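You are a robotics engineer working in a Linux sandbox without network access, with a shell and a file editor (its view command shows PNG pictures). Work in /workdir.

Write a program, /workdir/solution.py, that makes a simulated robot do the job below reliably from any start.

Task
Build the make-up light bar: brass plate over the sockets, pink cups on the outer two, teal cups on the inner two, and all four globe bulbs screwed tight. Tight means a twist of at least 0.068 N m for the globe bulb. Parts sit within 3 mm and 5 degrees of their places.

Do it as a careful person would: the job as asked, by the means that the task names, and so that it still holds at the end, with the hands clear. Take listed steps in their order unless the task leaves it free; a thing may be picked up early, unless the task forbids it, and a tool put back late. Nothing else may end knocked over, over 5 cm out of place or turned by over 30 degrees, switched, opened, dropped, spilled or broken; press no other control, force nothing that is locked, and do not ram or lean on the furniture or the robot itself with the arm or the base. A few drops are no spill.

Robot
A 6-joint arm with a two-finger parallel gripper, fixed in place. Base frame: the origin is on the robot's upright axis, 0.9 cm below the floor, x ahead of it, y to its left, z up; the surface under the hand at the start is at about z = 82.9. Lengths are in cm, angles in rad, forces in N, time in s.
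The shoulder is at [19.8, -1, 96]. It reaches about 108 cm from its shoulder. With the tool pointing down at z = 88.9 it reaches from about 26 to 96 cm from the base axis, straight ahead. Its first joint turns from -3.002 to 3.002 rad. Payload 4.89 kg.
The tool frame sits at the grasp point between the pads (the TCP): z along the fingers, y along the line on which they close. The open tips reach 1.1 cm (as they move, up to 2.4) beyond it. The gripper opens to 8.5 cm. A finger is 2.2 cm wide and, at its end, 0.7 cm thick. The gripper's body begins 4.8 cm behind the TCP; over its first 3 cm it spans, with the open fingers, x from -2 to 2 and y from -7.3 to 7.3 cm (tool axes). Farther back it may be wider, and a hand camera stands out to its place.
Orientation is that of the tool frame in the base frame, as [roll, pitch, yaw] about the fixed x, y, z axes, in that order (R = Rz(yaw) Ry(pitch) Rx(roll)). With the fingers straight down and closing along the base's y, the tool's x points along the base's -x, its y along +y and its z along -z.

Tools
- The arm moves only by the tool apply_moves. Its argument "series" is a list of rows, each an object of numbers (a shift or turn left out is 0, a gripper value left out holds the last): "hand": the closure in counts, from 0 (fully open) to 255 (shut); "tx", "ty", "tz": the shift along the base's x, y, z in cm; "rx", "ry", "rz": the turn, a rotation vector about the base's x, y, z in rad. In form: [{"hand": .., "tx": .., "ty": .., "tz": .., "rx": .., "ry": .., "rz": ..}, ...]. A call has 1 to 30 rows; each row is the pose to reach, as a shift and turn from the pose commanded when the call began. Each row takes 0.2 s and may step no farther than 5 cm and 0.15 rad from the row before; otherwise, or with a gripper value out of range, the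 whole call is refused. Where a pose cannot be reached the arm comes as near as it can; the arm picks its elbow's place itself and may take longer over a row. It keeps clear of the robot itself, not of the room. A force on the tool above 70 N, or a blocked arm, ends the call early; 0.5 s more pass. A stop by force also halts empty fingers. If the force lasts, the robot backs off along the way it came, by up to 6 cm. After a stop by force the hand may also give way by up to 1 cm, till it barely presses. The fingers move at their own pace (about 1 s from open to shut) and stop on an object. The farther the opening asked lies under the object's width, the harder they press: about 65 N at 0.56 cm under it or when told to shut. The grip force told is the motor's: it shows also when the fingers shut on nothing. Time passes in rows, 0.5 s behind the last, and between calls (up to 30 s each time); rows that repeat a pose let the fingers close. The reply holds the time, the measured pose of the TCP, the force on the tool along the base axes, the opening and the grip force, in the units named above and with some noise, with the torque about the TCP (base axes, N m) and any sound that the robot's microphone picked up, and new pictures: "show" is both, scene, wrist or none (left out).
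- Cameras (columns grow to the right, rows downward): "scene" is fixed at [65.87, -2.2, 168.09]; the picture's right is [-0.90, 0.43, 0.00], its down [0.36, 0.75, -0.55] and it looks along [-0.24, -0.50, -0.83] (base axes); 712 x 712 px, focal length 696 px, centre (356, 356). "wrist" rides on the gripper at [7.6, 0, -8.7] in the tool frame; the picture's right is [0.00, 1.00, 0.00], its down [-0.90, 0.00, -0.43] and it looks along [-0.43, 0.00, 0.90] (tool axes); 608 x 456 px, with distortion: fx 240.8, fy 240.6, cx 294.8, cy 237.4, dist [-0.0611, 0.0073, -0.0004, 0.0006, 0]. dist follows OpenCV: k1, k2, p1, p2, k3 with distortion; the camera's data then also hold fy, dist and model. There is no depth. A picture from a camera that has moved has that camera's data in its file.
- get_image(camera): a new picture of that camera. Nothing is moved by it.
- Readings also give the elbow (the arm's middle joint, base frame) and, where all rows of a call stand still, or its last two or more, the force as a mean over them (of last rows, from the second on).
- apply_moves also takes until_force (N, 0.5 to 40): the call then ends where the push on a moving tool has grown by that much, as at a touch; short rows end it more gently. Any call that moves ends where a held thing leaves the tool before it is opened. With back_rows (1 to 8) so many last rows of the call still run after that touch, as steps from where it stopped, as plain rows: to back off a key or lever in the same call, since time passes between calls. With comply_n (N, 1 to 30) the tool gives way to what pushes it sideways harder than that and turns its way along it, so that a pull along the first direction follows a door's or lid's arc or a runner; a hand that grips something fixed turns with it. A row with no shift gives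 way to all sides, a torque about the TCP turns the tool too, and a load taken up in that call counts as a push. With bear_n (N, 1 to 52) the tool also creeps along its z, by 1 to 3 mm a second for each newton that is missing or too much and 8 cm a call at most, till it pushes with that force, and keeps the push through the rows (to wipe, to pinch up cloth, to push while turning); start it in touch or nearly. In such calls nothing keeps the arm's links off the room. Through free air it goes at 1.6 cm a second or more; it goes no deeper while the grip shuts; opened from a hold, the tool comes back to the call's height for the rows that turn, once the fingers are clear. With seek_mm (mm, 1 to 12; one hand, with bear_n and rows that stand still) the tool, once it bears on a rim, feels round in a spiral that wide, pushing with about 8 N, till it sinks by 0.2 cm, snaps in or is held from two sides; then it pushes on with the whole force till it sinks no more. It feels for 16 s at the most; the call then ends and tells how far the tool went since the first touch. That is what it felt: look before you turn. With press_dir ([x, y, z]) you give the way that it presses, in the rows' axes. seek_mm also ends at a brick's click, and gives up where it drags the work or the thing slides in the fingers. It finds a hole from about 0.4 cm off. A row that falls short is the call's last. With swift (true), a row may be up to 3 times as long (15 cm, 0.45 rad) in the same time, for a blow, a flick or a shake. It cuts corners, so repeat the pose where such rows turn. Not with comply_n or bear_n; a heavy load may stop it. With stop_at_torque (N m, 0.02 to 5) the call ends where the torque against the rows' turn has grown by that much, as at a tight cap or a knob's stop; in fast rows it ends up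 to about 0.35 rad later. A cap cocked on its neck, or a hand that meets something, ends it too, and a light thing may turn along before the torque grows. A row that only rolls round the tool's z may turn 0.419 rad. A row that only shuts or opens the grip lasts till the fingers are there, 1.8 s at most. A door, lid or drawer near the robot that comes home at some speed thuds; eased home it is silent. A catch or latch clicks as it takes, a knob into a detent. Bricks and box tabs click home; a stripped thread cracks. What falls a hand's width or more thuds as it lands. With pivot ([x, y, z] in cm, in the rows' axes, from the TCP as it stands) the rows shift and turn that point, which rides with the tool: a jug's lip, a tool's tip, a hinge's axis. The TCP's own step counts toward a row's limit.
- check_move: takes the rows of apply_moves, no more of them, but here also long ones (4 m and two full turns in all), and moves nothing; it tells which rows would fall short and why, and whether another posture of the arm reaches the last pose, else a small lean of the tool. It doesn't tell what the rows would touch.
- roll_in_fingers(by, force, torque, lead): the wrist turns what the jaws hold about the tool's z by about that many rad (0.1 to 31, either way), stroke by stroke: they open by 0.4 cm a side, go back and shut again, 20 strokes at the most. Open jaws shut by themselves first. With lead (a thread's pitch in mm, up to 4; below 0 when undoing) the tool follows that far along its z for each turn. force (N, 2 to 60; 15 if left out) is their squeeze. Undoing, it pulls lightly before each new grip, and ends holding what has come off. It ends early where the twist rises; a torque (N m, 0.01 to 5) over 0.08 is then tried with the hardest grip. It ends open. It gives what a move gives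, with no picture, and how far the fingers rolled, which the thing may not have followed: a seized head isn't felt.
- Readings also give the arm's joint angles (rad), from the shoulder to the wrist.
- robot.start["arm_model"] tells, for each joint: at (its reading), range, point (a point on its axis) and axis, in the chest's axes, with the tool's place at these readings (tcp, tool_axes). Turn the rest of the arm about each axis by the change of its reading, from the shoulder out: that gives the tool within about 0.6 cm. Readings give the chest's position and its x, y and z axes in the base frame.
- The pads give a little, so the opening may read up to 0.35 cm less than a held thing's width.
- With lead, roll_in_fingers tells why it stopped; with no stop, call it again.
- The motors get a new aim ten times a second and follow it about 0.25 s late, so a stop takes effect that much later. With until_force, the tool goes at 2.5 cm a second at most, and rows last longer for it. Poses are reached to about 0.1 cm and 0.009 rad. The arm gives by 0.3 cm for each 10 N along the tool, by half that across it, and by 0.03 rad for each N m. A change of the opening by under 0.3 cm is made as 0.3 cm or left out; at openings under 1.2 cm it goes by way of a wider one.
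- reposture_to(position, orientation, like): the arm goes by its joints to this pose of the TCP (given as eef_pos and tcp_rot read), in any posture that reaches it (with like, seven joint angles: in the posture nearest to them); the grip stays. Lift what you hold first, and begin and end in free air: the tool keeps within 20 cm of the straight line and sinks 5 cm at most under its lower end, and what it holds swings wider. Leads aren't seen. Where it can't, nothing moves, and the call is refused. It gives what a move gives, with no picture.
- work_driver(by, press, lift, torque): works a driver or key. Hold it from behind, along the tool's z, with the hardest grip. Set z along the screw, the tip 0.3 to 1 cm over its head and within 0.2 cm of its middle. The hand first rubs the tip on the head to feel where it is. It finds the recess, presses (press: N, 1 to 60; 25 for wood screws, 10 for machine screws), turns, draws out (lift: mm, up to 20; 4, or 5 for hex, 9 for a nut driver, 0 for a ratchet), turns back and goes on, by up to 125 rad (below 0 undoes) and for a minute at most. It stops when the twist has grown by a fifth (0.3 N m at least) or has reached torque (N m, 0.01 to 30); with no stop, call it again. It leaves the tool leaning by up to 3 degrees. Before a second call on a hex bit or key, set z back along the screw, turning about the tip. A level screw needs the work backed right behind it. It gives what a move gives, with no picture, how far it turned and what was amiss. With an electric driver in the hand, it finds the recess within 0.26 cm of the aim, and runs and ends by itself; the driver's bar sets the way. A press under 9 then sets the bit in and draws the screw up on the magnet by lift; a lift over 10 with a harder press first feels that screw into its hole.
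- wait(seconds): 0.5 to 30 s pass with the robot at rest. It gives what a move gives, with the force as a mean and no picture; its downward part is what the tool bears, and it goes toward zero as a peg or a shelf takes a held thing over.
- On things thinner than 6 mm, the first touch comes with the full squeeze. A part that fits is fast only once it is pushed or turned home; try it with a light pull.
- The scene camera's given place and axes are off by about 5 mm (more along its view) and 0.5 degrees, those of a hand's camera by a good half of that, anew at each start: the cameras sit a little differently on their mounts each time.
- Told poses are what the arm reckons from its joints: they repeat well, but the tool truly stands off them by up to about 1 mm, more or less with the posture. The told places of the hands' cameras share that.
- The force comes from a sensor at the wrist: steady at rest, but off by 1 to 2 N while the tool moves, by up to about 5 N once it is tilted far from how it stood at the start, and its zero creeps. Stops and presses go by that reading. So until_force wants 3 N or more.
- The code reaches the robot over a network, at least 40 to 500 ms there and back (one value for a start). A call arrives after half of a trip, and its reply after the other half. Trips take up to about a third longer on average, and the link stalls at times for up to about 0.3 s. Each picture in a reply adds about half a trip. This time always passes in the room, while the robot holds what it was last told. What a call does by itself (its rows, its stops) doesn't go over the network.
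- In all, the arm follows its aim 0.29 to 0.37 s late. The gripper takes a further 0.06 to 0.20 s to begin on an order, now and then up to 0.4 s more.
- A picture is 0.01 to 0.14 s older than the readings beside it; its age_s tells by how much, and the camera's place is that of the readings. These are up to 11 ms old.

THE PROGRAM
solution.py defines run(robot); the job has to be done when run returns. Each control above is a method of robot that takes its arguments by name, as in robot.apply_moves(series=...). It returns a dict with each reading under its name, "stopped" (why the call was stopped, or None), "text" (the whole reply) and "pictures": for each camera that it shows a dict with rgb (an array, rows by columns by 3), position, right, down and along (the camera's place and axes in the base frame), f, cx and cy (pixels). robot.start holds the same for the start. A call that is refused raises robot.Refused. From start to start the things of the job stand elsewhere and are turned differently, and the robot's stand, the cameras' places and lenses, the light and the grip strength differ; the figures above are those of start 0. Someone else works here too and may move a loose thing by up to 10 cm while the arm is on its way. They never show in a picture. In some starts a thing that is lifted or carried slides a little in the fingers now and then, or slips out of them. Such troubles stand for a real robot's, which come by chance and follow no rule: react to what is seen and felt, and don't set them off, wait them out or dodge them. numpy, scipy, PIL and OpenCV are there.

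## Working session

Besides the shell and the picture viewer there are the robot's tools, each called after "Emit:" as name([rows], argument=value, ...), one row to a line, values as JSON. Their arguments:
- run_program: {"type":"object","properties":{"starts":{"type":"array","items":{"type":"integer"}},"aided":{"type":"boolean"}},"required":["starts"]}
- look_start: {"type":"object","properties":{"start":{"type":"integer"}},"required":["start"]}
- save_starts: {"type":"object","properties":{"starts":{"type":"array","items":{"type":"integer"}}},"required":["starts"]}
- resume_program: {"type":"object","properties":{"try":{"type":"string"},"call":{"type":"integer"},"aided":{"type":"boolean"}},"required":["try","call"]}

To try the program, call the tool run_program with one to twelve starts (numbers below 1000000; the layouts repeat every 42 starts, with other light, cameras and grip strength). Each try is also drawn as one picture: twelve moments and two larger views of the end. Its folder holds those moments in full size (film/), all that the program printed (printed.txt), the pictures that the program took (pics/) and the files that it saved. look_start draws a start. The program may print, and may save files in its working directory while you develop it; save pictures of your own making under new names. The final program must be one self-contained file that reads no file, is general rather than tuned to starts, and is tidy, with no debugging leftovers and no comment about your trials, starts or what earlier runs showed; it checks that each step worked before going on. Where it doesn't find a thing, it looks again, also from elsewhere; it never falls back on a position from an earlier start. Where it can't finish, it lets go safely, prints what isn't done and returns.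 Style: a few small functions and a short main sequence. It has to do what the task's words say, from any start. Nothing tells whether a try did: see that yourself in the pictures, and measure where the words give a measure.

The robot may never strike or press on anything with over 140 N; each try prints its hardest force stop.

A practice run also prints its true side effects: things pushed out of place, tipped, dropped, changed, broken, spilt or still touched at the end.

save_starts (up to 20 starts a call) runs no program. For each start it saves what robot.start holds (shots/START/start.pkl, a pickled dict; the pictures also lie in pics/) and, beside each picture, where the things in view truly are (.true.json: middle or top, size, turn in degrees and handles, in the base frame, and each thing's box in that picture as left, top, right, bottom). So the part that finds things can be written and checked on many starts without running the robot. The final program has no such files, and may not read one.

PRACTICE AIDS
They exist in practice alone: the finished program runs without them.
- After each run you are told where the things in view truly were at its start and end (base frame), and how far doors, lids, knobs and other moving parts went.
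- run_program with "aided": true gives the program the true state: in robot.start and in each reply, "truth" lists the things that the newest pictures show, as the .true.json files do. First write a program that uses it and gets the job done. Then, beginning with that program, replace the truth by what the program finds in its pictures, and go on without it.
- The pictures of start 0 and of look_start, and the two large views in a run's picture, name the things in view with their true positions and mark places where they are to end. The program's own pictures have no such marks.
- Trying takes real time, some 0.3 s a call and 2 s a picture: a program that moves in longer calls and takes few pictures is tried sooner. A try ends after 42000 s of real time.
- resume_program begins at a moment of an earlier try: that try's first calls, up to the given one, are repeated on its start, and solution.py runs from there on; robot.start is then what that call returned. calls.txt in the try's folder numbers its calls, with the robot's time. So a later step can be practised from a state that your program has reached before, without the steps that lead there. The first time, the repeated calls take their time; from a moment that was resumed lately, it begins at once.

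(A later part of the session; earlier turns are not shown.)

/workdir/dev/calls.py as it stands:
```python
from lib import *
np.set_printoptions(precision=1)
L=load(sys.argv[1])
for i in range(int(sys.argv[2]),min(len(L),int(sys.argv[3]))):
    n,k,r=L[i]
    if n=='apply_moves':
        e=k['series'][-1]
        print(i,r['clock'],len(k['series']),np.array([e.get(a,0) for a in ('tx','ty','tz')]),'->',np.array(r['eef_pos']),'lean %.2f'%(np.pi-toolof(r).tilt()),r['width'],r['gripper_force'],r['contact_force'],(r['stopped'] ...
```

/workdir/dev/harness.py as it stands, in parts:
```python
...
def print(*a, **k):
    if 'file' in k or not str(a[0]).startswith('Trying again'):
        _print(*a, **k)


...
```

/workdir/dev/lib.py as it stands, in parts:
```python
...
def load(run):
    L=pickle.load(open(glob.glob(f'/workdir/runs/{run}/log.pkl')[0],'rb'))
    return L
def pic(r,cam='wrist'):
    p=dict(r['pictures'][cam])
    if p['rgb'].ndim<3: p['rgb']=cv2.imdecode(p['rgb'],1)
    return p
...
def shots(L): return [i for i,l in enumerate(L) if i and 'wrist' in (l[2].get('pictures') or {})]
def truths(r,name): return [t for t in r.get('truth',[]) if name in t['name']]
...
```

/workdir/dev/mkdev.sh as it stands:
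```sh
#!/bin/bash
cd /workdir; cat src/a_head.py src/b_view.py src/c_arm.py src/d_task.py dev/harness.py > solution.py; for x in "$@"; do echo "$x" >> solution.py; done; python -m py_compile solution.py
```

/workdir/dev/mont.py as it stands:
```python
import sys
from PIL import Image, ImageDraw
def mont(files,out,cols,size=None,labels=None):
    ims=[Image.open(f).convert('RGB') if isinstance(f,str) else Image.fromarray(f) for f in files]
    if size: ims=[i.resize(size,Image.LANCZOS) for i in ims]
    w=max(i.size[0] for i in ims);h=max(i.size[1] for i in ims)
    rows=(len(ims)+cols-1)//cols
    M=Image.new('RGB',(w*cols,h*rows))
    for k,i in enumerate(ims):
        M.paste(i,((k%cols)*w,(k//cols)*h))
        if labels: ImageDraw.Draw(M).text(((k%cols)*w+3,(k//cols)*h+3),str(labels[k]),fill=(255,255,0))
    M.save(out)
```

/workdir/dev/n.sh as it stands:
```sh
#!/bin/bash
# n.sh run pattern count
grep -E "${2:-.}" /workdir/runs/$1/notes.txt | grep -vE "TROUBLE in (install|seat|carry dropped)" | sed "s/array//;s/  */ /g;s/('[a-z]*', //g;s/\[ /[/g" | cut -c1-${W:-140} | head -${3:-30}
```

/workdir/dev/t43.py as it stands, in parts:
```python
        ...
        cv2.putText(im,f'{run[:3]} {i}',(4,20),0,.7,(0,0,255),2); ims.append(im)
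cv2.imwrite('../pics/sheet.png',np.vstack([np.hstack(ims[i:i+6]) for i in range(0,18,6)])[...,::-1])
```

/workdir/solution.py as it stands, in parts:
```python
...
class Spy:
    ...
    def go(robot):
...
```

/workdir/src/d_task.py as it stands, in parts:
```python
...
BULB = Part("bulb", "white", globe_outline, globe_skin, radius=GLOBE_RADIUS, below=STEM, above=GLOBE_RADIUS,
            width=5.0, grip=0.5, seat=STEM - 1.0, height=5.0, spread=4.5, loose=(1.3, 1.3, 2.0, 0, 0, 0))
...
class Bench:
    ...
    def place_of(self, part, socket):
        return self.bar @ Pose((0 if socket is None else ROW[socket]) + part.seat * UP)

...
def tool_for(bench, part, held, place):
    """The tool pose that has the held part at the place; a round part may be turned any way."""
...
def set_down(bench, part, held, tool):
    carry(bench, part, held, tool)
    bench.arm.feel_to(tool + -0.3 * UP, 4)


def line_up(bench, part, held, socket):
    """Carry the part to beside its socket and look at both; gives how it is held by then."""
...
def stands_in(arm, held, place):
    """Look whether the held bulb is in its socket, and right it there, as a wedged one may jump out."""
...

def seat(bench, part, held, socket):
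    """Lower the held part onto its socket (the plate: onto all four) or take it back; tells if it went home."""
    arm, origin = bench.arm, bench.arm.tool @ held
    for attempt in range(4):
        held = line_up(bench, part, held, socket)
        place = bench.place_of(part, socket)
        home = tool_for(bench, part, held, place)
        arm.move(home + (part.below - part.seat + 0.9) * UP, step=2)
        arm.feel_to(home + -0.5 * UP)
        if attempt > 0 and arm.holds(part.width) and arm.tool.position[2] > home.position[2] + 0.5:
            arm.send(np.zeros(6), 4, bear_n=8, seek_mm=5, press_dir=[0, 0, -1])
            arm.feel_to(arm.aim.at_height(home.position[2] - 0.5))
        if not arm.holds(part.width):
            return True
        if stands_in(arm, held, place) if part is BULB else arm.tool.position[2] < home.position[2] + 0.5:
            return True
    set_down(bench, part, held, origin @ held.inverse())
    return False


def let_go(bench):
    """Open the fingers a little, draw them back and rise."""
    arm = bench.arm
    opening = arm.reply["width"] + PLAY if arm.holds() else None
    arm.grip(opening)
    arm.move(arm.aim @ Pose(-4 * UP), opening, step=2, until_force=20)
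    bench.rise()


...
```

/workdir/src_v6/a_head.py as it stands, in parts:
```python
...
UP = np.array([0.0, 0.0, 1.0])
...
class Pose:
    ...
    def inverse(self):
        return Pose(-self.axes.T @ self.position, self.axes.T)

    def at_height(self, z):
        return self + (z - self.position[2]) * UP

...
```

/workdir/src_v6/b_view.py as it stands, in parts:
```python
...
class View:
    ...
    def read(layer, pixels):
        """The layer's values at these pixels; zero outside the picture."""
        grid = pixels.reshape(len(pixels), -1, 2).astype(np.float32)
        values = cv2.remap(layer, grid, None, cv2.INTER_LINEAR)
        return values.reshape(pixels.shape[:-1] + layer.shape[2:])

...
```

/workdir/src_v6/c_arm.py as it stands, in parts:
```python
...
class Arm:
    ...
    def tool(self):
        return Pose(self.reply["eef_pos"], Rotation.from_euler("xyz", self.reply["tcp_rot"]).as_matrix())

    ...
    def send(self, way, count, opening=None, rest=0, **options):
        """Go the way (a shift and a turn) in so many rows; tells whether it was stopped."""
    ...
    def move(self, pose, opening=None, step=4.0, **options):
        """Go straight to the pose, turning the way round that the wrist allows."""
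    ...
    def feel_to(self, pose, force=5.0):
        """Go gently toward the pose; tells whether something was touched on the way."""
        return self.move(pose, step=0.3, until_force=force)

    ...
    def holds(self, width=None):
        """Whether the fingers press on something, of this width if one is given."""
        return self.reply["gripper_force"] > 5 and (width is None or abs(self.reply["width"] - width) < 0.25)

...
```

Emit:
run_program(starts=[1036,1030,1037,1005,1009,245], aided=true)

```text
start 1036: the program ran to its end; ended at 585 s after 323 calls; force stops 0; side effects: none; picture: runs/065_start1036/film.png
truly, at the start (base frame, cm): brass cover plate middle [51.6, -37.1, 83.0], turned -134.0 degrees; fluted socket cup middle [65.8, -3.0, 83.0], turned -125.0 degrees; fluted socket cup middle [72.0, -11.0, 83.2], turned -134.0 degrees; fluted socket cup middle [81.5, -20.1, 83.2], turned -134.0 degrees; fluted socket cup middle [76.7, -15.5, 83.2], turned -134.0 degrees; globe bulb middle [64.6, -36.8, 86.6], turned -134.0 degrees; globe bulb middle [59.0, -42.6, 86.6], turned -134.0 degrees; globe bulb middle [53.5, -48.4, 86.6], turned -134.0 degrees; globe bulb middle [48.0, -54.2, 86.6], turned -134.0 degrees; curling wand switch middle [30.3, -58.0, 85.5], turned to -0.0 degrees (shut 0.0, open 50.0); curling wand middle [23.7, -65.5, 82.9], turned -134.0 degrees; lavender oil bottle pump middle [25.7, -79.2, 96.7], slid to -0.0 (shut 0.0, open 1.4); rose face cloth middle [-0.4, -61.6, 81.3], its own corners [[-1.8, -79.0, 81.3], [16.5, -63.6, 81.3], [1.1, -45.0, 81.3], [-17.2, -60.5, 81.3]], 100% lying open; lavender oil bottle middle [26.1, -79.6, 87.7], turned -134.0 degrees; rechargeable cell middle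 [37.8, -65.3, 81.9], turned -114.0 degrees; diffuser button middle [31.7, -82.9, 83.1], slid to -0.0 (shut 0.0, open 0.3)
truly, at the end (base frame, cm): brass cover plate middle [45.0, -30.9, 84.0], turned -134.0 degrees; fluted socket cup middle [53.9, -21.6, 85.7], turned -144.0 degrees; fluted socket cup middle [42.1, -33.9, 85.7], turned -158.0 degrees; fluted socket cup middle [48.0, -27.8, 85.7], turned -157.0 degrees; fluted socket cup middle [36.2, -40.1, 85.7], turned -148.0 degrees; globe bulb middle [53.9, -21.6, 89.8], turned -138.0 degrees; globe bulb middle [48.0, -27.7, 89.8], turned -127.0 degrees; globe bulb middle [42.1, -33.9, 89.8], turned -117.0 degrees; globe bulb middle [36.2, -40.0, 89.8], turned -117.0 degrees; light bar base middle [45.0, -30.8, 84.5], turned -134.0 degrees; light bar work board middle [58.2, -30.0, 82.7], turned -134.0 degrees; wax heat dial middle [77.2, -30.9, 85.0], turned to 0.0 degrees (shut 0.0, open 140.0); wide middle drawer middle [56.2, -3.2, 70.7], slid to 0.0 (shut 0.0, open 24.0); wax warmer middle [83.5, -36.9, 84.8], turned -134.0 degrees; nail lamp button middle [67.4, -58.2, 91.9], slid to -0.0 (shut 0.0, open 0.3); roller heater switch middle [89.5, -21.9, 83.8], turned to -0.0 degrees (shut 0.0, open 50.0)
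truly, parts that move: curling wand switch turns from 0 (shut) to 50 (open) degrees: -0 at the start, -0 to -0 on the way, -0 at the end; lavender oil bottle pump slides from 0 (shut) to 14 (open) mm: -0 at the start, -0 to -0 on the way, -0 at the end; diffuser button slides from 0 (shut) to 3 (open) mm: -0 at the start, -0 to -0 on the way, -0 at the end; sprung minus contact slides from 0 (shut) to 4 (open) mm: -0 at the start, -0 to -0 on the way, -0 at the end; nail lamp button slides from 0 (shut) to 3 (open) mm: -0 at the start, -0 to -0 on the way, -0 at the end; wax heat dial turns from 0 (shut) to 140 (open) degrees: 0 at the start, 0 to 0 on the way, 0 at the end; roller drawer slides from 0 (shut) to 240 (open) mm: 0 at the start, 0 to 0 on the way, 0 at the end; wide middle drawer slides from 0 (shut) to 240 (open) mm: 0 at the start, 0 to 0 on the way, 0 at the end
The light bar is built.

start 1030: the program ran to its end; ended at 568 s after 303 calls; force stops 0; side effects: none; picture: runs/065_start1030/film.png
truly, at the start (base frame, cm): brass cover plate middle [30.6, -61.4, 83.4], turned -180.0 degrees; fluted socket cup middle [65.9, -47.4, 83.2], turned 47.0 degrees; fluted socket cup middle [63.6, -57.9, 83.7], turned -180.0 degrees; fluted socket cup middle [63.7, -71.1, 83.7], turned -180.0 degrees; fluted socket cup middle [63.7, -64.5, 83.7], turned -180.0 degrees; globe bulb middle [39.9, -70.5, 87.0], turned -180.0 degrees; globe bulb middle [31.9, -70.5, 87.0], turned -180.0 degrees; globe bulb middle [23.9, -70.6, 87.0], turned -180.0 degrees; globe bulb middle [15.9, -70.6, 87.0], turned -180.0 degrees
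truly, at the end (base frame, cm): brass cover plate middle [30.7, -52.3, 84.4], turned -180.0 degrees; fluted socket cup middle [43.4, -52.3, 86.2], turned 19.0 degrees; fluted socket cup middle [26.4, -52.4, 86.2], turned 150.0 degrees; fluted socket cup middle [34.9, -52.3, 86.2], turned 158.0 degrees; fluted socket cup middle [17.9, -52.4, 86.2], turned 151.0 degrees; globe bulb middle [43.5, -52.2, 90.2], turned 161.0 degrees; globe bulb middle [35.0, -52.3, 90.2], turned 170.0 degrees; globe bulb middle [26.5, -52.3, 90.2], turned -179.0 degrees; globe bulb middle [18.0, -52.3, 90.2], turned -180.0 degrees; light bar base middle [30.7, -52.3, 85.0], turned -180.0 degrees; light bar work board middle [40.4, -61.3, 83.2], turned -180.0 degrees; wax heat dial middle [52.9, -75.4, 85.5], turned to 0.0 degrees (shut 0.0, open 140.0); wax warmer middle [53.0, -84.2, 85.2], turned -180.0 degrees; roller heater switch middle [67.9, -78.1, 84.3], turned to -0.0 degrees (shut 0.0, open 50.0); nail lamp button middle [26.5, -87.4, 92.4], slid to -0.0 (shut 0.0, open 0.3); hair dryer middle [76.9, -66.1, 85.1], turned -180.0 degrees
truly, parts that move: nail lamp button slides from 0 (shut) to 3 (open) mm: -0 at the start, -0 to -0 on the way, -0 at the end; wax heat dial turns from 0 (shut) to 140 (open) degrees: 0 at the start, 0 to 0 on the way, 0 at the end; curling wand switch turns from 0 (shut) to 50 (open) degrees: -0 at the start, -0 to -0 on the way, -0 at the end; roller heater switch turns from 0 (shut) to 50 (open) degrees: -0 at the start, -0 to -0 on the way, -0 at the end; hair dryer switch turns from 0 (shut) to 50 (open) degrees: -0 at the start, -0 to -0 on the way, -0 at the end; roller heater lid turns from 0 (shut) to 95 (open) degrees: -0 at the start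, -0 to -0 on the way, -0 at the end; sprung minus contact slides from 0 (shut) to 4 (open) mm: -0 at the start, -0 to -0 on the way, -0 at the end
The light bar is built.

start 1037: the program ran to its end; ended at 549 s after 311 calls; force stops 0; side effects: none; picture: runs/065_start1037/film.png
truly, at the start (base frame, cm): brass cover plate middle [32.3, -60.0, 83.0], turned 177.0 degrees; fluted socket cup middle [72.8, -53.0, 82.1], turned 18.0 degrees; fluted socket cup middle [65.4, -58.4, 83.3], turned 177.0 degrees; fluted socket cup middle [64.7, -71.6, 83.3], turned 177.0 degrees; fluted socket cup middle [65.1, -65.0, 83.3], turned 177.0 degrees; globe bulb middle [41.0, -69.7, 86.6], turned 177.0 degrees; globe bulb middle [33.0, -69.3, 86.6], turned 177.0 degrees; globe bulb middle [25.0, -68.9, 86.6], turned 177.0 degrees; globe bulb middle [17.0, -68.5, 86.6], turned 177.0 degrees
truly, at the end (base frame, cm): brass cover plate middle [32.7, -51.0, 84.0], turned 177.0 degrees; fluted socket cup middle [45.4, -51.6, 85.8], turned -31.0 degrees; fluted socket cup middle [28.5, -50.7, 85.8], turned 134.0 degrees; fluted socket cup middle [37.0, -51.2, 85.8], turned 141.0 degrees; fluted socket cup middle [20.0, -50.3, 85.8], turned 144.0 degrees; globe bulb middle [45.4, -51.7, 89.8], turned 154.0 degrees; globe bulb middle [37.0, -51.2, 89.8], turned 163.0 degrees; globe bulb middle [28.5, -50.8, 89.8], turned 174.0 degrees; globe bulb middle [4.7, -48.1, 83.0], turned 161.0 degrees; light bar base middle [32.7, -51.0, 84.6], turned 177.0 degrees; light bar work board middle [42.0, -60.5, 82.8], turned 177.0 degrees; wax heat dial middle [53.7, -75.4, 85.1], turned to 0.0 degrees (shut 0.0, open 140.0); wax warmer middle [53.3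, -84.2, 84.8], turned 177.0 degrees; nail lamp button middle [26.6, -85.8, 92.0], slid to -0.0 (shut 0.0, open 0.3); roller heater switch middle [68.6, -78.9, 83.9], turned to -0.0 degrees (shut 0.0, open 50.0); hair dryer middle [78.2, -67.5, 84.7], turned 177.0 degrees
truly, parts that move: nail lamp button slides from 0 (shut) to 3 (open) mm: -0 at the start, -0 to -0 on the way, -0 at the end; wax heat dial turns from 0 (shut) to 140 (open) degrees: 0 at the start, 0 to 0 on the way, 0 at the end; curling wand switch turns from 0 (shut) to 50 (open) degrees: -0 at the start, -0 to -0 on the way, -0 at the end; roller heater switch turns from 0 (shut) to 50 (open) degrees: -0 at the start, -0 to -0 on the way, -0 at the end; hair dryer switch turns from 0 (shut) to 50 (open) degrees: -0 at the start, -0 to -0 on the way, -0 at the end; roller heater lid turns from 0 (shut) to 95 (open) degrees: -0 at the start, -0 to -0 on the way, -0 at the end; cleaner start button slides from 0 (shut) to 3 (open) mm: -0 at the start, -0 to -0 on the way, -0 at the end; sprung minus contact slides from 0 (shut) to 4 (open) mm: -0 at the start, -0 to -0 on the way, -0 at the end
The light bar is built.

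start 1005: the program ran to its end; ended at 508 s after 302 calls; force stops 0; side effects: none; picture: runs/065_start1005/film.png
truly, at the start (base frame, cm): brass cover plate middle [68.9, 13.9, 83.2], turned -95.0 degrees; fluted socket cup middle [55.6, 53.3, 82.3], turned -136.0 degrees; fluted socket cup middle [68.3, 47.1, 83.5], turned -95.0 degrees; fluted socket cup middle [81.5, 46.0, 83.5], turned -95.0 degrees; fluted socket cup middle [74.9, 46.5, 83.5], turned -95.0 degrees; globe bulb middle [78.8, 22.3, 86.8], turned -95.0 degrees; globe bulb middle [78.1, 14.4, 86.8], turned -95.0 degrees; globe bulb middle [77.5, 6.4, 86.8], turned -95.0 degrees; globe bulb middle [76.8, -1.6, 86.8], turned -95.0 degrees; light bar base middle [59.9, 14.7, 84.8], turned -95.0 degrees
truly, at the end (base frame, cm): brass cover plate middle [59.6, 14.7, 84.2], turned -95.0 degrees; fluted socket cup middle [60.6, 27.4, 86.0], turned 180.0 degrees; fluted socket cup middle [59.2, 10.4, 86.0], turned -132.0 degrees; fluted socket cup middle [59.9, 18.9, 86.0], turned -125.0 degrees; fluted socket cup middle [58.4, 2.0, 86.0], turned -125.0 degrees; globe bulb middle [60.7, 27.3, 90.0], turned -110.0 degrees; globe bulb middle [60.0, 18.9, 90.0], turned -99.0 degrees; globe bulb middle [59.3, 10.4, 90.0], turned -89.0 degrees; globe bulb middle [58.5, 1.9, 90.0], turned -89.0 degrees; light bar base middle [59.6, 14.6, 84.8], turned -95.0 degrees; light bar work board middle [69.5, 23.5, 83.0], turned -95.0 degrees; wax heat dial middle [84.9, 34.9, 85.3], turned to 0.0 degrees (shut 0.0, open 140.0); wax warmer middle [93.6, 34.2, 85.0], turned -95.0 degrees; nail lamp button middle [94.4, 7.5, 92.2], slid to -0.0 (shut 0.0, open 0.3); roller heater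 switch middle [88.8, 49.6, 84.1], turned to -0.0 degrees (shut 0.0, open 50.0); hair dryer middle [77.7, 59.5, 84.8], turned -95.0 degrees
truly, parts that move: nail lamp button slides from 0 (shut) to 3 (open) mm: -0 at the start, -0 to -0 on the way, -0 at the end; wax heat dial turns from 0 (shut) to 140 (open) degrees: 0 at the start, 0 to 0 on the way, 0 at the end; curling wand switch turns from 0 (shut) to 50 (open) degrees: -0 at the start, -0 to -0 on the way, -0 at the end; roller heater switch turns from 0 (shut) to 50 (open) degrees: -0 at the start, -0 to -0 on the way, -0 at the end; hair dryer switch turns from 0 (shut) to 50 (open) degrees: -0 at the start, -0 to -0 on the way, -0 at the end; roller heater lid turns from 0 (shut) to 95 (open) degrees: -0 at the start, -0 to -0 on the way, -0 at the end; cleaner start button slides from 0 (shut) to 3 (open) mm: -0 at the start, -0 to -0 on the way, -0 at the end; sprung minus contact slides from 0 (shut) to 4 (open) mm: -0 at the start, -0 to -0 on the way, -0 at the end
The light bar is built.

start 1009: the program ran to its end; ended at 642 s after 357 calls; force stops 0; side effects: none; picture: runs/065_start1009/film.png
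truly, at the start (base frame, cm): brass cover plate middle [39.2, -58.8, 83.7], turned -166.0 degrees; fluted socket cup middle [71.3, -31.6, 82.7], turned 20.0 degrees; fluted socket cup middle [70.3, -47.4, 83.9], turned -166.0 degrees; fluted socket cup middle [73.6, -60.2, 83.9], turned -166.0 degrees; fluted socket cup middle [71.9, -53.8, 83.9], turned -166.0 degrees; globe bulb middle [50.4, -65.5, 87.3], turned -166.0 degrees; globe bulb middle [42.6, -67.4, 87.3], turned -166.0 degrees; globe bulb middle [34.9, -69.4, 87.3], turned -166.0 degrees; globe bulb middle [27.1, -71.4, 87.3], turned -166.0 degrees; curling wand switch middle [10.1, -65.3, 86.2], turned to -0.0 degrees (shut 0.0, open 50.0); light bar base middle [36.9, -50.1, 85.2], turned -166.0 degrees; curling wand middle [0.5, -68.3, 83.6], turned -166.0 degrees; rechargeable cell middle [12.5, -75.5, 82.6], turned -146.0 degrees; light bar work board middle [48.6, -56.4, 83.4], turned -166.0 degrees; roller drawer middle [11.4, -41.3, 69.5], slid to 3.93 (shut 0.0, open 24.0)
truly, at the end (base frame, cm): brass cover plate middle [37.5, -49.3, 84.7], turned -166.0 degrees; fluted socket cup middle [49.9, -46.2, 86.4], turned -16.0 degrees; fluted socket cup middle [33.4, -50.3, 86.4], turned 167.0 degrees; fluted socket cup middle [41.6, -48.3, 86.4], turned 177.0 degrees; fluted socket cup middle [25.1, -52.4, 86.4], turned 164.0 degrees; globe bulb middle [49.9, -46.2, 90.5], turned -172.0 degrees; globe bulb middle [41.6, -48.2, 90.5], turned -171.0 degrees; globe bulb middle [33.4, -50.3, 90.5], turned -161.0 degrees; globe bulb middle [25.1, -52.3, 90.5], turned -162.0 degrees; light bar base middle [37.5, -49.3, 85.2], turned -166.0 degrees; light bar work board middle [49.1, -55.7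, 83.4], turned -166.0 degrees; wax heat dial middle [64.2, -67.1, 85.7], turned to 0.0 degrees (shut 0.0, open 140.0); wide middle drawer middle [61.0, -32.5, 71.4], slid to 0.0 (shut 0.0, open 24.0); wax warmer middle [66.4, -75.6, 85.5], turned -166.0 degrees; hair dryer middle [85.2, -52.2, 85.3], turned -166.0 degrees; roller heater switch middle [79.4, -66.0, 84.5], turned to -0.0 degrees (shut 0.0, open 50.0)
truly, parts that move: curling wand switch turns from 0 (shut) to 50 (open) degrees: -0 at the start, -0 to -0 on the way, -0 at the end; roller drawer slides from 0 (shut) to 240 (open) mm: 39.3 at the start, 39.3 to 39.3 on the way, 39.3 at the end; nail lamp button slides from 0 (shut) to 3 (open) mm: -0 at the start, -0 to -0 on the way, -0 at the end; wax heat dial turns from 0 (shut) to 140 (open) degrees: 0 at the start, 0 to 0 on the way, 0 at the end; wide middle drawer slides from 0 (shut) to 240 (open) mm: 0 at the start, 0 to 0 on the way, 0 at the end; hair dryer switch turns from 0 (shut) to 50 (open) degrees: -0 at the start, -0 to -0 on the way, -0 at the end; roller heater switch turns from 0 (shut) to 50 (open) degrees: -0 at the start, -0 to -0 on the way, -0 at the end; roller heater lid turns from 0 (shut) to 95 (open) degrees: -0 at the start, -0 to -0 on the way, -0 at the end
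The light bar is built.

start 245: the program ran to its end; ended at 500 s after 301 calls; force stops 0; side effects: none; picture: runs/065_start245/film.png
truly, at the start (base frame, cm): brass cover plate middle [67.4, 14.4, 84.7], turned -102.0 degrees; fluted socket cup middle [56.6, 47.5, 83.8], turned -143.0 degrees; fluted socket cup middle [70.8, 47.4, 85.0], turned -102.0 degrees; fluted socket cup middle [83.7, 44.7, 85.0], turned -102.0 degrees; fluted socket cup middle [77.2, 46.0, 85.0], turned -102.0 degrees; globe bulb middle [78.2, 21.5, 88.3], turned -102.0 degrees; globe bulb middle [76.6, 13.7, 88.3], turned -102.0 degrees; globe bulb middle [75.0, 5.9, 88.3], turned -102.0 degrees; globe bulb middle [73.4, -2.0, 88.3], turned -102.0 degrees; light bar base middle [58.5, 16.2, 86.3], turned -102.0 degrees; curling wand switch middle [60.4, -14.6, 87.2], turned to -0.0 degrees (shut 0.0, open 50.0); light bar work board middle [69.3, 23.9, 84.5], turned -102.0 degrees; curling wand middle [58.9, -24.5, 84.6], turned -102.0 degrees; rechargeable cell middle [70.7, -16.9, 83.6], turned -82.0 degrees; nail lamp button middle [92.0, 4.9, 93.7], slid to -0.0 (shut 0.0, open 0.3); roller drawer middle [43.2, -3.7, 70.6], slid to 0.0 (shut 0.0, open 24.0)
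truly, at the end (base frame, cm): brass cover plate middle [58.6, 16.3, 85.7], turned -101.0 degrees; fluted socket cup middle [56.1, 3.7, 87.5], turned 170.0 degrees; fluted socket cup middle [57.7, 12.1, 87.5], turned -140.0 degrees; fluted socket cup middle [59.4, 20.4, 87.5], turned -135.0 degrees; fluted socket cup middle [61.1, 28.7, 87.5], turned -139.0 degrees; globe bulb middle [61.1, 28.7, 91.5], turned -123.0 degrees; globe bulb middle [59.4, 20.4, 91.5], turned -113.0 degrees; globe bulb middle [57.7, 12.1, 91.5], turned -103.0 degrees; globe bulb middle [56.0, 3.7, 91.5], turned -103.0 degrees; light bar base middle [58.5, 16.2, 86.3], turned -102.0 degrees; light bar work board middle [69.3, 23.9, 84.5], turned -102.0 degrees; wax heat dial middle [85.8, 33.3, 86.8], turned to 0.0 degrees (shut 0.0, open 140.0); wide middle drawer middle [53.3, 45.6, 72.4], slid to 0.0 (shut 0.0, open 24.0); wax warmer middle [94.4, 31.5, 86.5], turned -102.0 degrees; nail lamp button middle [92.0, 4.9, 93.7], slid to -0.0 (shut 0.0, open 0.3); roller heater switch middle [91.5, 47.4, 85.6], turned to -0.0 degrees (shut 0.0, open 50.0)
truly, parts that move: curling wand switch turns from 0 (shut) to 50 (open) degrees: -0 at the start, -0 to -0 on the way, -0 at the end; nail lamp button slides from 0 (shut) to 3 (open) mm: -0 at the start, -0 to -0 on the way, -0 at the end; roller drawer slides from 0 (shut) to 240 (open) mm: 0 at the start, 0 to 0 on the way, 0 at the end; wax heat dial turns from 0 (shut) to 140 (open) degrees: 0 at the start, 0 to 0 on the way, 0 at the end; wide middle drawer slides from 0 (shut) to 240 (open) mm: 0 at the start, 0 to 0 on the way, 0 at the end; roller heater switch turns from 0 (shut) to 50 (open) degrees: -0 at the start, -0 to -0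 on the way, -0 at the end; hair dryer switch turns from 0 (shut) to 50 (open) degrees: -0 at the start, -0 to -0 on the way, -0 at the end; roller heater lid turns from 0 (shut) to 95 (open) degrees: -0 at the start, -0 to -0 on the way, -0 at the end
The light bar is built.
```

```bash
cd /workdir && tail -22 runs/065_start1037/notes.txt | sed "s/array//;s/  */ /g" | cut -c1-150; cd dev; python - <<'E'
from lib import *
L=load('065_start1037'); n=len(L); print(n)
import os; os.system(f'python calls.py 065_start1037 {n-36} {n}')
S=shots(L)[-6:]
ims=[cv2.resize(pic(L[s][2])['rgb'][40:400,100:500],(600,540)) for s in S]
for s in S: print(s,[(t['centre'],t['tilt']) for t in truths(L[s][2],'globe')][-1:])
cv2.imwrite('../pics/sheet.png',np.vstack([np.hstack(ims[:3]),np.hstack(ims[3:])])[...,::-1])
for run in ('065_start1009','065_start1005'):
    L=load(run); last=None
    for s in shots(L):
        for t in truths(L[s][2],'light bar base'):
            if last is None or np.linalg.norm(np.subtract(t['centre'],last))>.15: print(run,s,t['centre']); last=t['centre']
E
```

```text
450 494.4 survey bulb [[9.5, -9.6, 5.3]]
456 501.1 inspect q 1.41 [ 9.23 -9.2 5.78] tilt 0.0 err (([-0.04, -0.04, -0.07]), 0)
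463 514.4 picked 4.97 18.6 [-0.04 0. 0.56] lean 0.25 slant 0.25 head 113
468 520.2 in_hand q 1.04 [-0.11 0.01 -0.01] tilt 0.1 err (([-0.01, -0.17, -0.07]), 0)
469 520.2 in_hand q 1.04 [-0.1 0.01 -0.02] tilt 0.1 err (([-0.01, -0.16, -0.06]), 0)
470 520.2 in_hand q 1.04 [-0.11 0.01 -0.02] tilt 0.1 err (([-0.01, -0.16, -0.06]), 0)
471 520.2 with_stem q 0.69 [12.71 0.91 11.28] tilt 0.4 err (([-0.02, -0.16, -0.07]), 0)
471 520.2 FAKE [ 0.46 -0. 0.22]
475 526.8 in_hand q 0.51 [-0.3 0.08 -0.3 ] tilt 0.1 err (([ 0.02, 0.04, -0.07]), 5)
476 526.8 in_hand q 0.99 [-0.51 -0. -0.25] tilt 0.1 err (([-0.07, -0.18, -0.07]), 5)
477 526.8 in_hand q 0.99 [-0.52 0. -0.24] tilt 0.1 err (([-0.07, -0.18, -0.07]), 5)
478 526.8 SLID [-0.52 0. -0.24] [0. 0. 0.]
482 531.4 in_hand q 0.51 [-0.3 0.12 -0.3 ] tilt 0.1 err (([0.17, 0.18, 0.01]), 0)
483 531.4 in_hand q 0.99 [-0.51 -0.03 -0.25] tilt 0.1 err (([ 0.01, -0.02, 0.02]), 0)
484 531.4 in_hand q 0.99 [-0.51 -0.03 -0.25] tilt 0.1 err (([ 0.01, -0.02, 0.01]), 0)
485 531.4 with_stem q 0.54 [12.7 8.97 9.07] tilt 22.0 err (([0.12, 0.51, 0.12]), 0)
485 531.4 SLID [-0.51 -0.03 -0.25] [-0.06 0.38 0.02]
485 531.4 is_home True believed [-0. 0.4 -0.17] [0.1, -0.3, 0.4]
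485 531.4 seated [-0.02 0. 0.15] [0.1, -0.3, 0.4]
494 542.9 sits q 1.34 [12.73 8.99 9.02] tilt 0.0 err (([ 0.04, 0. , -0.03]), 0)
495 542.9 sits q 1.34 [12.73 8.99 9.02] tilt 0.0 err (([ 0.04, 0. , -0.03]), 0)
495 542.9 sits -> True
461 508.9 18 [ 0.   0.  -5.1] -> [ 40.6 -68.9  91.4] lean 0.25 6.4 0.0 [0.5, -0.1, 0.3]  
462 511.9 11 [ 0.3 -0.7 -2.9] -> [ 40.9 -69.6  88.5] lean 0.25 6.4 0.0 [0.4, 0.5, 0.5]  
463 514.4 3 [0. 0. 0.] -> [ 40.9 -69.6  88.5] lean 0.25 4.97 18.6 [0.1, 0.3, 0.6]  
464 515.8 3 [0. 0. 2.] -> [ 40.9 -69.6  90.5] lean 0.25 4.97 19.1 [0.5, 0.4, -0.7]  
465 517.0 2 [0.  0.  3.4] -> [ 40.9 -69.6  93.9] lean 0.25 4.97 18.3 [0.1, 0.0, -0.8]  
466 518.8 5 [ 4.1 10.1  0.1] -> [ 45.  -59.5  94. ] lean 0.25 4.97 18.8 [-0.2, -0.2, -0.4]  
467 520.2 3 [0. 0. 0.] -> [ 45.  -59.5  94. ] lean 0.25 4.97 18.8 [-0.3, -0.2, -0.3]  
472 522.7 4 [ 0.4  7.7 -0.1] -> [ 45.4 -51.9  93.9] lean 0.25 4.97 18.3 [0.0, -0.2, -0.2]  
473 525.3 9 [ 0.   0.  -2.4] -> [ 45.4 -51.9  91.9] lean 0.25 4.97 18.3 [0.3, 0.5, 0.7] stopped in row 9: the force on the tool changed by as much as was aske 
474 526.8 3 [0. 0. 0.] -> [ 45.4 -51.9  91.9] lean 0.25 4.97 19.2 [0.0, 0.4, 0.5]  
479 528.7 2 [0.  0.4 0. ] -> [ 45.5 -51.5  91.9] lean 0.26 4.97 18.9 [0.1, -3.0, -0.1]  
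480 530.0 2 [ 0.   0.  -0.6] -> [ 45.5 -51.5  91.8] lean 0.25 4.97 18.7 [0.4, -0.8, 0.6] stopped in row 2: the force on the tool changed by as much as was aske 
481 531.4 3 [0. 0. 0.] -> [ 45.5 -51.5  91.8] lean 0.25 4.97 18.9 [0.1, -0.3, 0.4]  
486 534.0 3 [0. 0. 0.] -> [ 45.5 -51.5  91.8] lean 0.25 6.4 0.0 [0.2, -0.2, 0.5]  
487 536.4 2 [0.  1.  3.9] -> [ 45.5 -50.5  95.6] lean 0.25 6.4 0.0 [-0.4, 0.1, -0.1]  
488 537.4 1 [0.  0.  0.1] -> [ 45.5 -50.5  95.7] lean 0.25 6.4 0.0 [-0.2, 0.1, -0.3]  
489 538.4 1 [0. 0. 0.] -> [ 45.5 -50.5  95.7] lean 0.25 6.4 0.0 [-0.3, 0.1, -0.4]  
491 541.0 8 [ 5.5 -1.9  5.4] -> [ 51.  -52.4 101. ] lean 0.00 8.5 0.2 [-0.1, 0.4, -0.5]  
493 542.9 4 [-5.6  0.8 -3. ] -> [ 45.4 -51.6  98. ] lean 0.00 8.5 0.1 [0.7, 0.2, 0.4]  
496 548.5 20 [0. 0. 6.] -> [ 45.4 -51.6 104. ] lean 0.00 8.5 0.2 [-0.1, 0.4, -0.6]  
497
455 [([4.7, -48.1, 83.0], 67)]
467 [([4.7, -48.1, 83.0], 67)]
474 [([4.7, -48.1, 83.0], 67)]
481 [([4.7, -48.1, 83.0], 67)]
491 [([4.7, -48.1, 83.0], 67)]
493 [([4.7, -48.1, 83.0], 67)]
065_start1009 3 [36.9, -50.1, 85.2]
065_start1009 228 [37.3, -49.7, 85.2]
065_start1009 295 [37.4, -49.2, 85.2]
065_start1009 352 [37.7, -49.5, 85.3]
065_start1009 359 [37.4, -49.4, 85.2]
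065_start1005 3 [59.9, 14.7, 84.8]
065_start1005 76 [59.6, 14.6, 84.8]
```

View /workdir/pics/sheet.png

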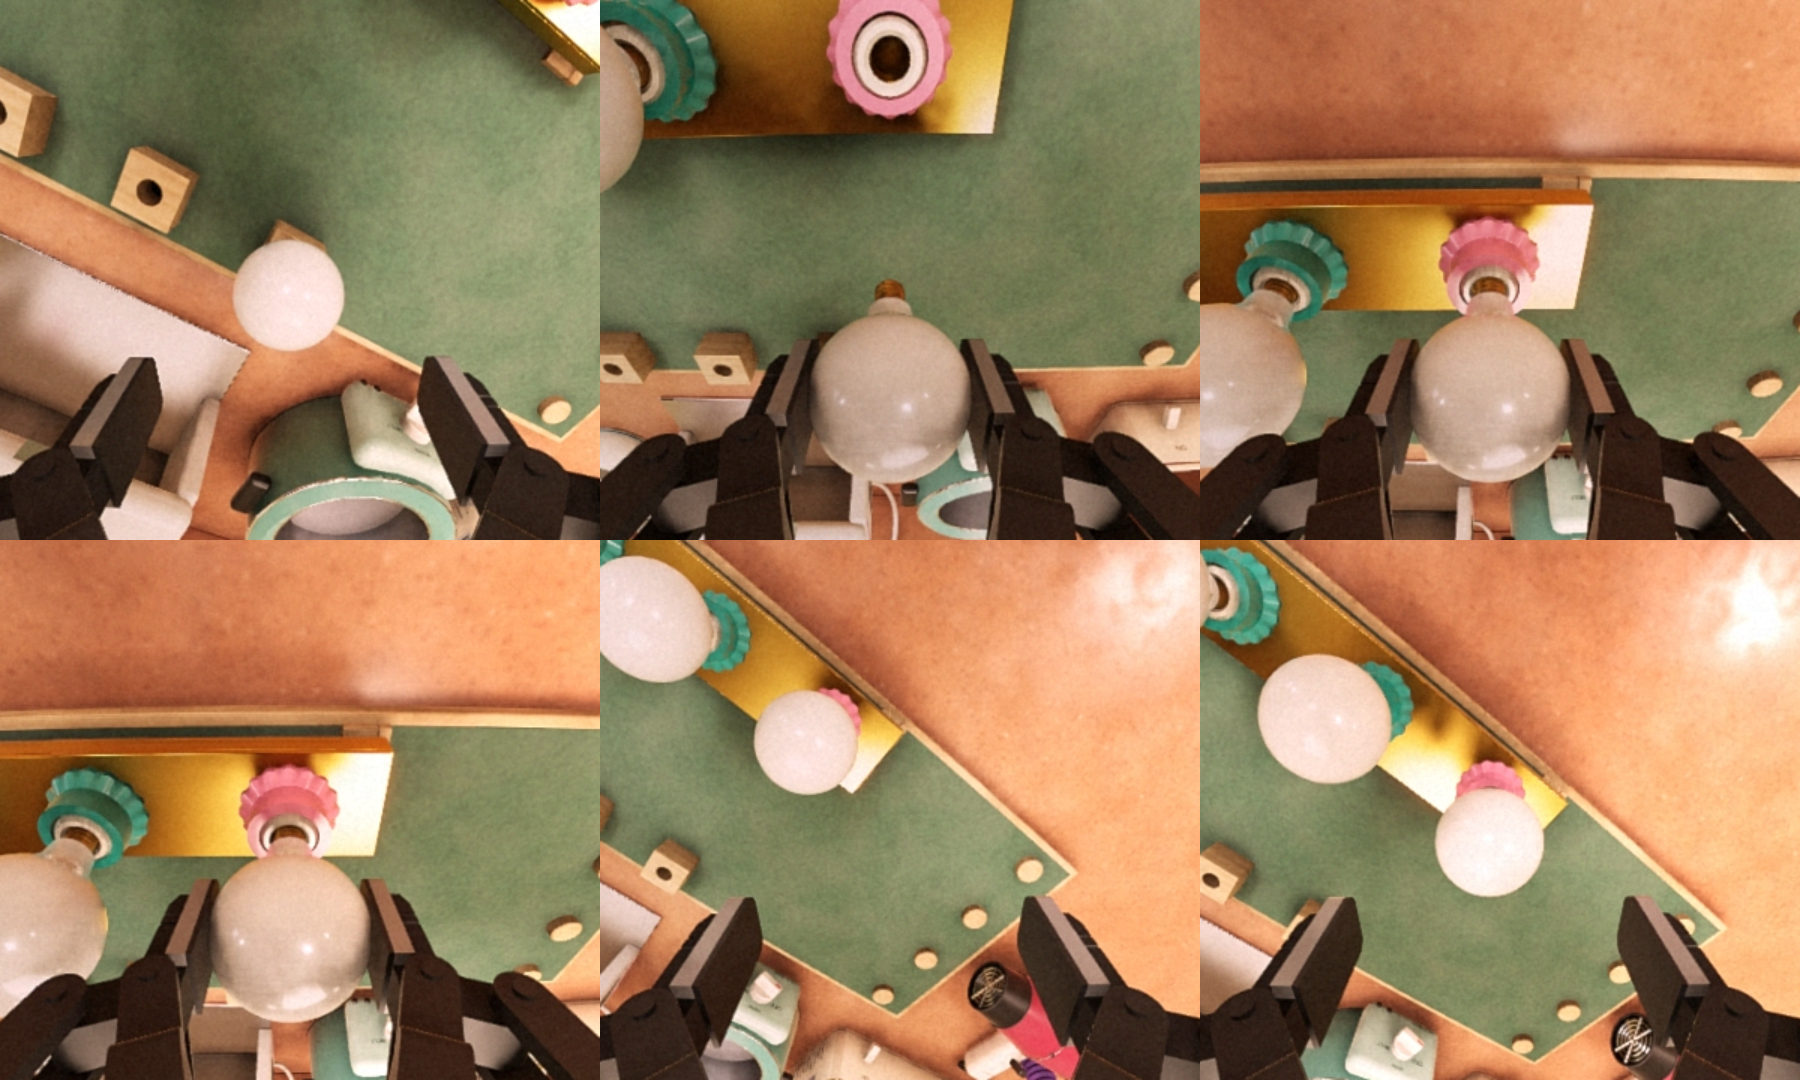

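```bash
cd /workdir/dev; python - <<'E'
from lib import *
L=load('065_start1037'); last=None
for s in shots(L):
    T=truths(L[s][2],'globe')
    if T and s>200:
        t=T[-1]; k=(t['centre'],t['tilt'])
        if k!=last: print(s,L[s][2]['clock'],len(T),k); last=k
E
cd ..; W=120 dev/n.sh 065_start1037 "== install bulb|FAKE|is_home|STOP|SOUND|sits " 40 | tail -32; echo;  W=120 dev/n.sh 065_start1009 "== install|FAKE|is_home|STOP|SOUND|seated" 60
```

```text
203 280.4 4 ([17.0, -68.5, 86.6], 0)
249 326.7 4 ([19.6, -58.3, 91.9], 0)
256 332.7 4 ([20.0, -50.6, 90.0], 5)
263 337.3 4 ([20.0, -50.4, 89.9], 0)
275 348.7 4 ([20.0, -50.4, 89.8], 0)
335 398.2 4 ([6.6, -51.7, 83.0], 67)
342 402.8 4 ([4.7, -48.1, 83.0], 67)
146 202.3 sits q 0.96 [12.67 8.96 4.74] tilt 3.3 err (([-0.06, -0.09, 0.14]), 0)
147 202.3 sits q 0.96 [12.67 8.96 4.73] tilt 3.3 err (([-0.06, -0.09, 0.13]), 0)
147 202.3 sits -> True
182 248.8 sits q 0.93 [-4.3 9.04 4.77] tilt 2.6 err (([-0.09, 0.03, 0.17]), 0)
183 248.8 sits q 0.95 [-4.31 9.04 4.77] tilt 0.4 err (([-0.05, 0.04, 0.17]), 0)
183 248.8 sits -> True
217 296.5 sits q 0.96 [4.19 9.06 4.77] tilt 0.8 err (([-0.06, 0.07, 0.17]), 0)
218 296.5 sits q 0.96 [4.18 9.06 4.77] tilt 0.8 err (([-0.06, 0.07, 0.17]), 0)
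218 296.5 sits -> True
218 296.5 == install bulb 0
253 326.7 FAKE [0.37 0. -0.27]
269 340.4 is_home True believed [0.03 0.4 0.37] [0.4, 0.2, 1.1]
278 350.6 sits q 1.40 [-12.78 8.98 9.08] tilt 0.0 err (([-0.02, 0.01, 0.03]), 0)
279 350.6 sits q 1.40 [-12.78 8.98 9.08] tilt 0.0 err (([-0.02, 0.01, 0.03]), 0)
279 350.6 sits -> True
279 350.6 == install bulb 1
332 392.2 FAKE [0.43 0. -0.52]
346 402.8 is_home True believed [0.02 0.52 0.6 ] [0.0, 0.6, 0.2]
355 413.9 sits q 1.43 [-4.27 8.98 9.08] tilt 0.0 err (([-0.03, 0.03, 0.03]), 0)
356 413.9 sits q 1.43 [-4.27 8.98 9.08] tilt 0.0 err (([-0.03, 0.03, 0.03]), 0)
356 413.9 sits -> True
356 413.9 == install bulb 2
415 468.5 FAKE [-0.48 0. -0.24]
429 479.2 is_home True believed [-0.03 -0.31 0.57] [0.1, -1.7, -0.7]
438 490.4 sits q 1.41 [4.22 9.04 9.05] tilt 0.0 err (([-0.06, -0.05, -0. ]), 0)
439 490.4 sits q 1.41 [4.22 9.04 9.05] tilt 0.0 err (([-0.06, -0.05, -0.01]), 0)
439 490.4 sits -> True
439 490.4 == install bulb 3
471 520.2 FAKE [0.46 -0. 0.22]
485 531.4 is_home True believed [-0. 0.4 -0.17] [0.1, -0.3, 0.4]
494 542.9 sits q 1.34 [12.73 8.99 9.02] tilt 0.0 err (([0.04, 0. , -0.03]), 0)
495 542.9 sits q 1.34 [12.73 8.99 9.02] tilt 0.0 err (([0.04, 0. , -0.03]), 0)

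19 30.0 == install brass plate None
50 58.4 STOP stopped in row 2: the held thing left the tool; the commanded pose is now the measured one [0. 0.01 8.2 ]
53 62.9 == install brass plate None
98 124.1 seated [-0.02 0.04 -0.09] [-0.2, 0.6, -1.4]
110 135.5 == install pink cup 0
138 180.3 seated [-0.05 0.03 0.05] [0.0, 0.4, 0.8]
148 189.2 == install pink cup 3
175 231.7 seated [-0.02 0.06 0.05] [0.0, 0.7, 1.0]
185 241.0 == install teal cup 1
209 269.1 FAKE [0.45 0. -0.27]
218 277.9 FAKE [-0.37 0. -0.6 ]
222 301.7 seated [0.43 0.38 -0.27] [-3.4, 2.7, 1.6]
239 322.2 == install teal cup 1
253 341.9 == install teal cup 2
276 374.0 FAKE [0.28 0. 0.6 ]
289 409.2 seated [0.21 0.41 -0.2 ] [-3.5, -2.5, 0.3]
299 419.2 == install bulb 0
332 446.3 FAKE [-0.42 0. 0.23]
339 452.2 is_home False believed [-0.02 -0.02 0.61] [0.5, -0.2, 1.0]
347 457.9 FAKE [0.35 -0. -0.49]
365 489.4 is_home True believed [-0.11 0.38 0.4 ] [3.1, -1.0, 1.4]
365 489.4 seated [0.1 -0.36 -0.38] [3.1, -1.0, 1.4]
375 498.5 == install bulb 1
407 525.5 FAKE [0.56 0. 0.2 ]
421 535.8 is_home True believed [-0.1 0.43 -0.18] [-0.2, -0.1, 1.0]
421 535.8 seated [0.02 -0.05 0.15] [-0.2, -0.1, 1.0]
431 545.6 == install bulb 2
471 578.8 is_home True believed [0.05 0.01 0.09] [0.1, -0.1, 1.0]
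471 578.8 seated [0.05 0.01 0.09] [0.1, -0.1, 1.0]
481 588.8 == install bulb 3
513 616.2 FAKE [-0.41 -0. -0.17]
527 626.5 is_home True believed [0.05 -0.24 0.4 ] [0.1, -2.5, 0.4]
527 626.5 seated [-0.04 0.1 0.13] [0.1, -2.5, 0.4]
```

```bash
cd /workdir && python - <<'E'
p='src/d_task.py'; s=open(p).read()
a=s.index('def seat(bench'); b=s.index('def let_go(bench')
s=s[:a]+'''def lower(bench, part, held, place, may_seek):
    """Lower the held part to the place, feeling round for it if need be; tells whether it may be let go."""
    arm, home = bench.arm, tool_for(bench, part, held, place)
    arm.move(home + (part.below - part.seat + 0.9) * UP, step=2)
    arm.feel_to(home + -0.5 * UP)
    if not arm.holds(part.width):
        return True
    if may_seek and arm.tool.position[2] > home.position[2] + 0.5:
        arm.send(np.zeros(6), 4, bear_n=8, seek_mm=5, press_dir=[0, 0, -1])
        arm.feel_to(arm.aim.at_height(home.position[2] - 0.5))
    return stands_in(arm, held, place) if part is BULB else arm.tool.position[2] < home.position[2] + 0.5


def seat(bench, part, held, socket):
    """Put the held part on its socket (the plate: on all four) or take it back; tells if it went home."""
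    origin = bench.arm.tool @ held
    for may_seek in (False, False, True, True):
        held = line_up(bench, part, held, socket)
        if lower(bench, part, held, bench.place_of(part, socket), may_seek):
            return True
    set_down(bench, part, held, origin @ held.inverse())
    return False


'''+s[b:]
open(p,'w').write(s)
E
cat src/a_head.py src/b_view.py src/c_arm.py src/d_task.py > solution.py && python -m py_compile solution.py && awk 'length>120' solution.py; cp solution.py final_candidate_4.py; cp -r src src_v7; diff final_candidate_3.py solution.py; python -m pyflakes solution.py 2>&1 | head
```

```text
579a580,583
>     def is_loose(self, part, pose):
>         """Whether a part seen at this pose is another than those that are on the bar."""
>         return all(apart(pose.position, place.position) > 2.5 for kind, place in self.placed if kind is part)
> 
652,654c656,657
<         known = found + [place for kind, place in bench.placed if kind is part]
<         is_new = all(np.linalg.norm(pose.position - other.position) > 2.5 for other in known)
<         if quality > GOOD_FIT and is_new and bench.covers(pose.position):
---
>         is_new = all(np.linalg.norm(pose.position - other.position) > 2.5 for other in found)
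>         if quality > GOOD_FIT and is_new and bench.covers(pose.position) and bench.is_loose(part, pose):
664a668,674
> def with_skirt(views, cup, quality):
>     """A leaning cup's pose and fit; as its shadow may pass for its skirt, leans to all sides are tried."""
>     leans = turn(0.3 * level(np.arange(6) * np.pi / 3))
>     fits = [fit(views, cup_outline, Pose(cup.position, axes), (0.3, 0.3, 0.3, 0.15, 0.15, 0)) for axes in leans]
>     return max(fits + [(cup, quality)], key=lambda option: option[1])
> 
> 
685a696,697
>         elif part in CUPS and 0.08 < pose.tilt() < 0.7:
>             pose, quality = with_skirt(views, pose, quality)
718c730
<         if pose is not None:
---
>         if pose is not None and bench.is_loose(part, pose):
810c822,823
<     pose, quality = fit([view], part.outline, before, (1.0, 0.15, 1.0) + turns, arm.tool.axes)
---
>     fits = [fit([view], part.outline, before, (far, 0.15, far) + turns, arm.tool.axes) for far in (0.3, 0.9, 1.5)]
>     pose, quality = max(fits, key=lambda option: option[1])
814,815c827,829
<     shift = np.linalg.norm(view.project(pose.point(marks)) - view.project(before.point(marks)), axis=1).max()
<     return arm.tool.inverse() @ pose if quality > 0.5 and shift > 2.5 else held
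---
>     pixels = np.linalg.norm(view.project(pose.point(marks)) - view.project(before.point(marks)), axis=1).max()
>     has_slid = pixels > 2.5 or np.linalg.norm(pose.position - before.position) > 0.25
>     return arm.tool.inverse() @ pose if quality > 0.5 and has_slid else held
854,859c868,882
< def seat(bench, part, held, socket):
<     """Lower the held part onto its socket (the plate: onto all four); tells whether it went home."""
<     arm = bench.arm
<     for _ in range(3):
<         aside = (0 if part is PLATE else -8) * level(bench.across)
<         carry(bench, part, held, tool_for(bench, part, held, bench.place_of(part, socket) + aside))
---
> def line_up(bench, part, held, socket):
>     """Carry the part to beside its socket and look at both; gives how it is held by then."""
>     aside = (0 if part is PLATE else -8) * level(bench.across)
>     carry(bench, part, held, tool_for(bench, part, held, bench.place_of(part, socket) + aside))
>     view = bench.arm.look()
>     if part is not PLATE:
>         expected = bench.bar.point(ROW[socket])
>         top = see_socket(view, expected, 1.0) if view.shows(expected) else None
>         bench.bar += 0 if top is None else top - expected
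>     return in_hand(bench.arm, part, held, view)
> 
> 
> def stands_in(arm, held, place):
>     """Look whether the held bulb is in its socket, and right it there, as a wedged one may jump out."""
>     for _ in range(2):
861,872c884,912
<         held = in_hand(arm, part, held, view)
<         if part is not PLATE:
<             expected = bench.bar.point(ROW[socket])
<             top = see_socket(view, expected, 1.0) if view.shows(expected) else None
<             bench.bar += 0 if top is None else top - expected
<         home = tool_for(bench, part, held, bench.place_of(part, socket))
<         arm.move(home + (part.below - part.seat + 0.9) * UP, step=2)
<         arm.feel_to(home + -0.5 * UP)
<         if arm.holds(part.width) and arm.tool.position[2] > home.position[2] + 0.5:
<             arm.send(np.zeros(6), 4, bear_n=8, seek_mm=5, press_dir=[0, 0, -1])
<             arm.feel_to(arm.aim.at_height(home.position[2] - 0.5))
<         if not arm.holds(part.width) or arm.tool.position[2] < home.position[2] + 0.5:
---
>         miss = (arm.tool @ in_hand(arm, BULB, held, view)).position - place.position
>         if abs(miss[2]) > 0.45 or np.linalg.norm(miss) > 0.9:
>             return False
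>         if np.linalg.norm(miss) < 0.25:
>             break
>         arm.feel_to(arm.aim + miss * [-1, -1, 0])
>         arm.feel_to(arm.aim + -0.6 * UP)
>     return True
> 
> 
> def lower(bench, part, held, place, may_seek):
>     """Lower the held part to the place, feeling round for it if need be; tells whether it may be let go."""
>     arm, home = bench.arm, tool_for(bench, part, held, place)
>     arm.move(home + (part.below - part.seat + 0.9) * UP, step=2)
>     arm.feel_to(home + -0.5 * UP)
>     if not arm.holds(part.width):
>         return True
>     if may_seek and arm.tool.position[2] > home.position[2] + 0.5:
>         arm.send(np.zeros(6), 4, bear_n=8, seek_mm=5, press_dir=[0, 0, -1])
>         arm.feel_to(arm.aim.at_height(home.position[2] - 0.5))
>     return stands_in(arm, held, place) if part is BULB else arm.tool.position[2] < home.position[2] + 0.5
> 
> 
> def seat(bench, part, held, socket):
>     """Put the held part on its socket (the plate: on all four) or take it back; tells if it went home."""
>     origin = bench.arm.tool @ held
>     for may_seek in (False, False, True, True):
>         held = line_up(bench, part, held, socket)
>         if lower(bench, part, held, bench.place_of(part, socket), may_seek):
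873a914
>     set_down(bench, part, held, origin @ held.inverse())
880,882c921,923
<     if arm.holds():
<         arm.grip(arm.reply["width"] + PLAY)
<     arm.move(arm.aim @ Pose(-4 * UP), step=2, until_force=20)
---
>     opening = arm.reply["width"] + PLAY if arm.holds() else None
>     arm.grip(opening)
>     arm.move(arm.aim @ Pose(-4 * UP), opening, step=2, until_force=20)
918,924c959,962
<     tool = best_grip(bench, part, pose)
<     held = pick(bench, part, pose, tool)
<     if np.pi - held.tilt() > 1.0:
<         tool = tool_for_shifting(bench, part, held)
<     elif seat(bench, part, held, socket):
<         return True
<     set_down(bench, part, held, tool)
---
>     held = pick(bench, part, pose, best_grip(bench, part, pose))
>     if np.pi - held.tilt() < 1.0:
>         return seat(bench, part, held, socket)
>     set_down(bench, part, held, tool_for_shifting(bench, part, held))
python3.13: No module named pyflakes
```

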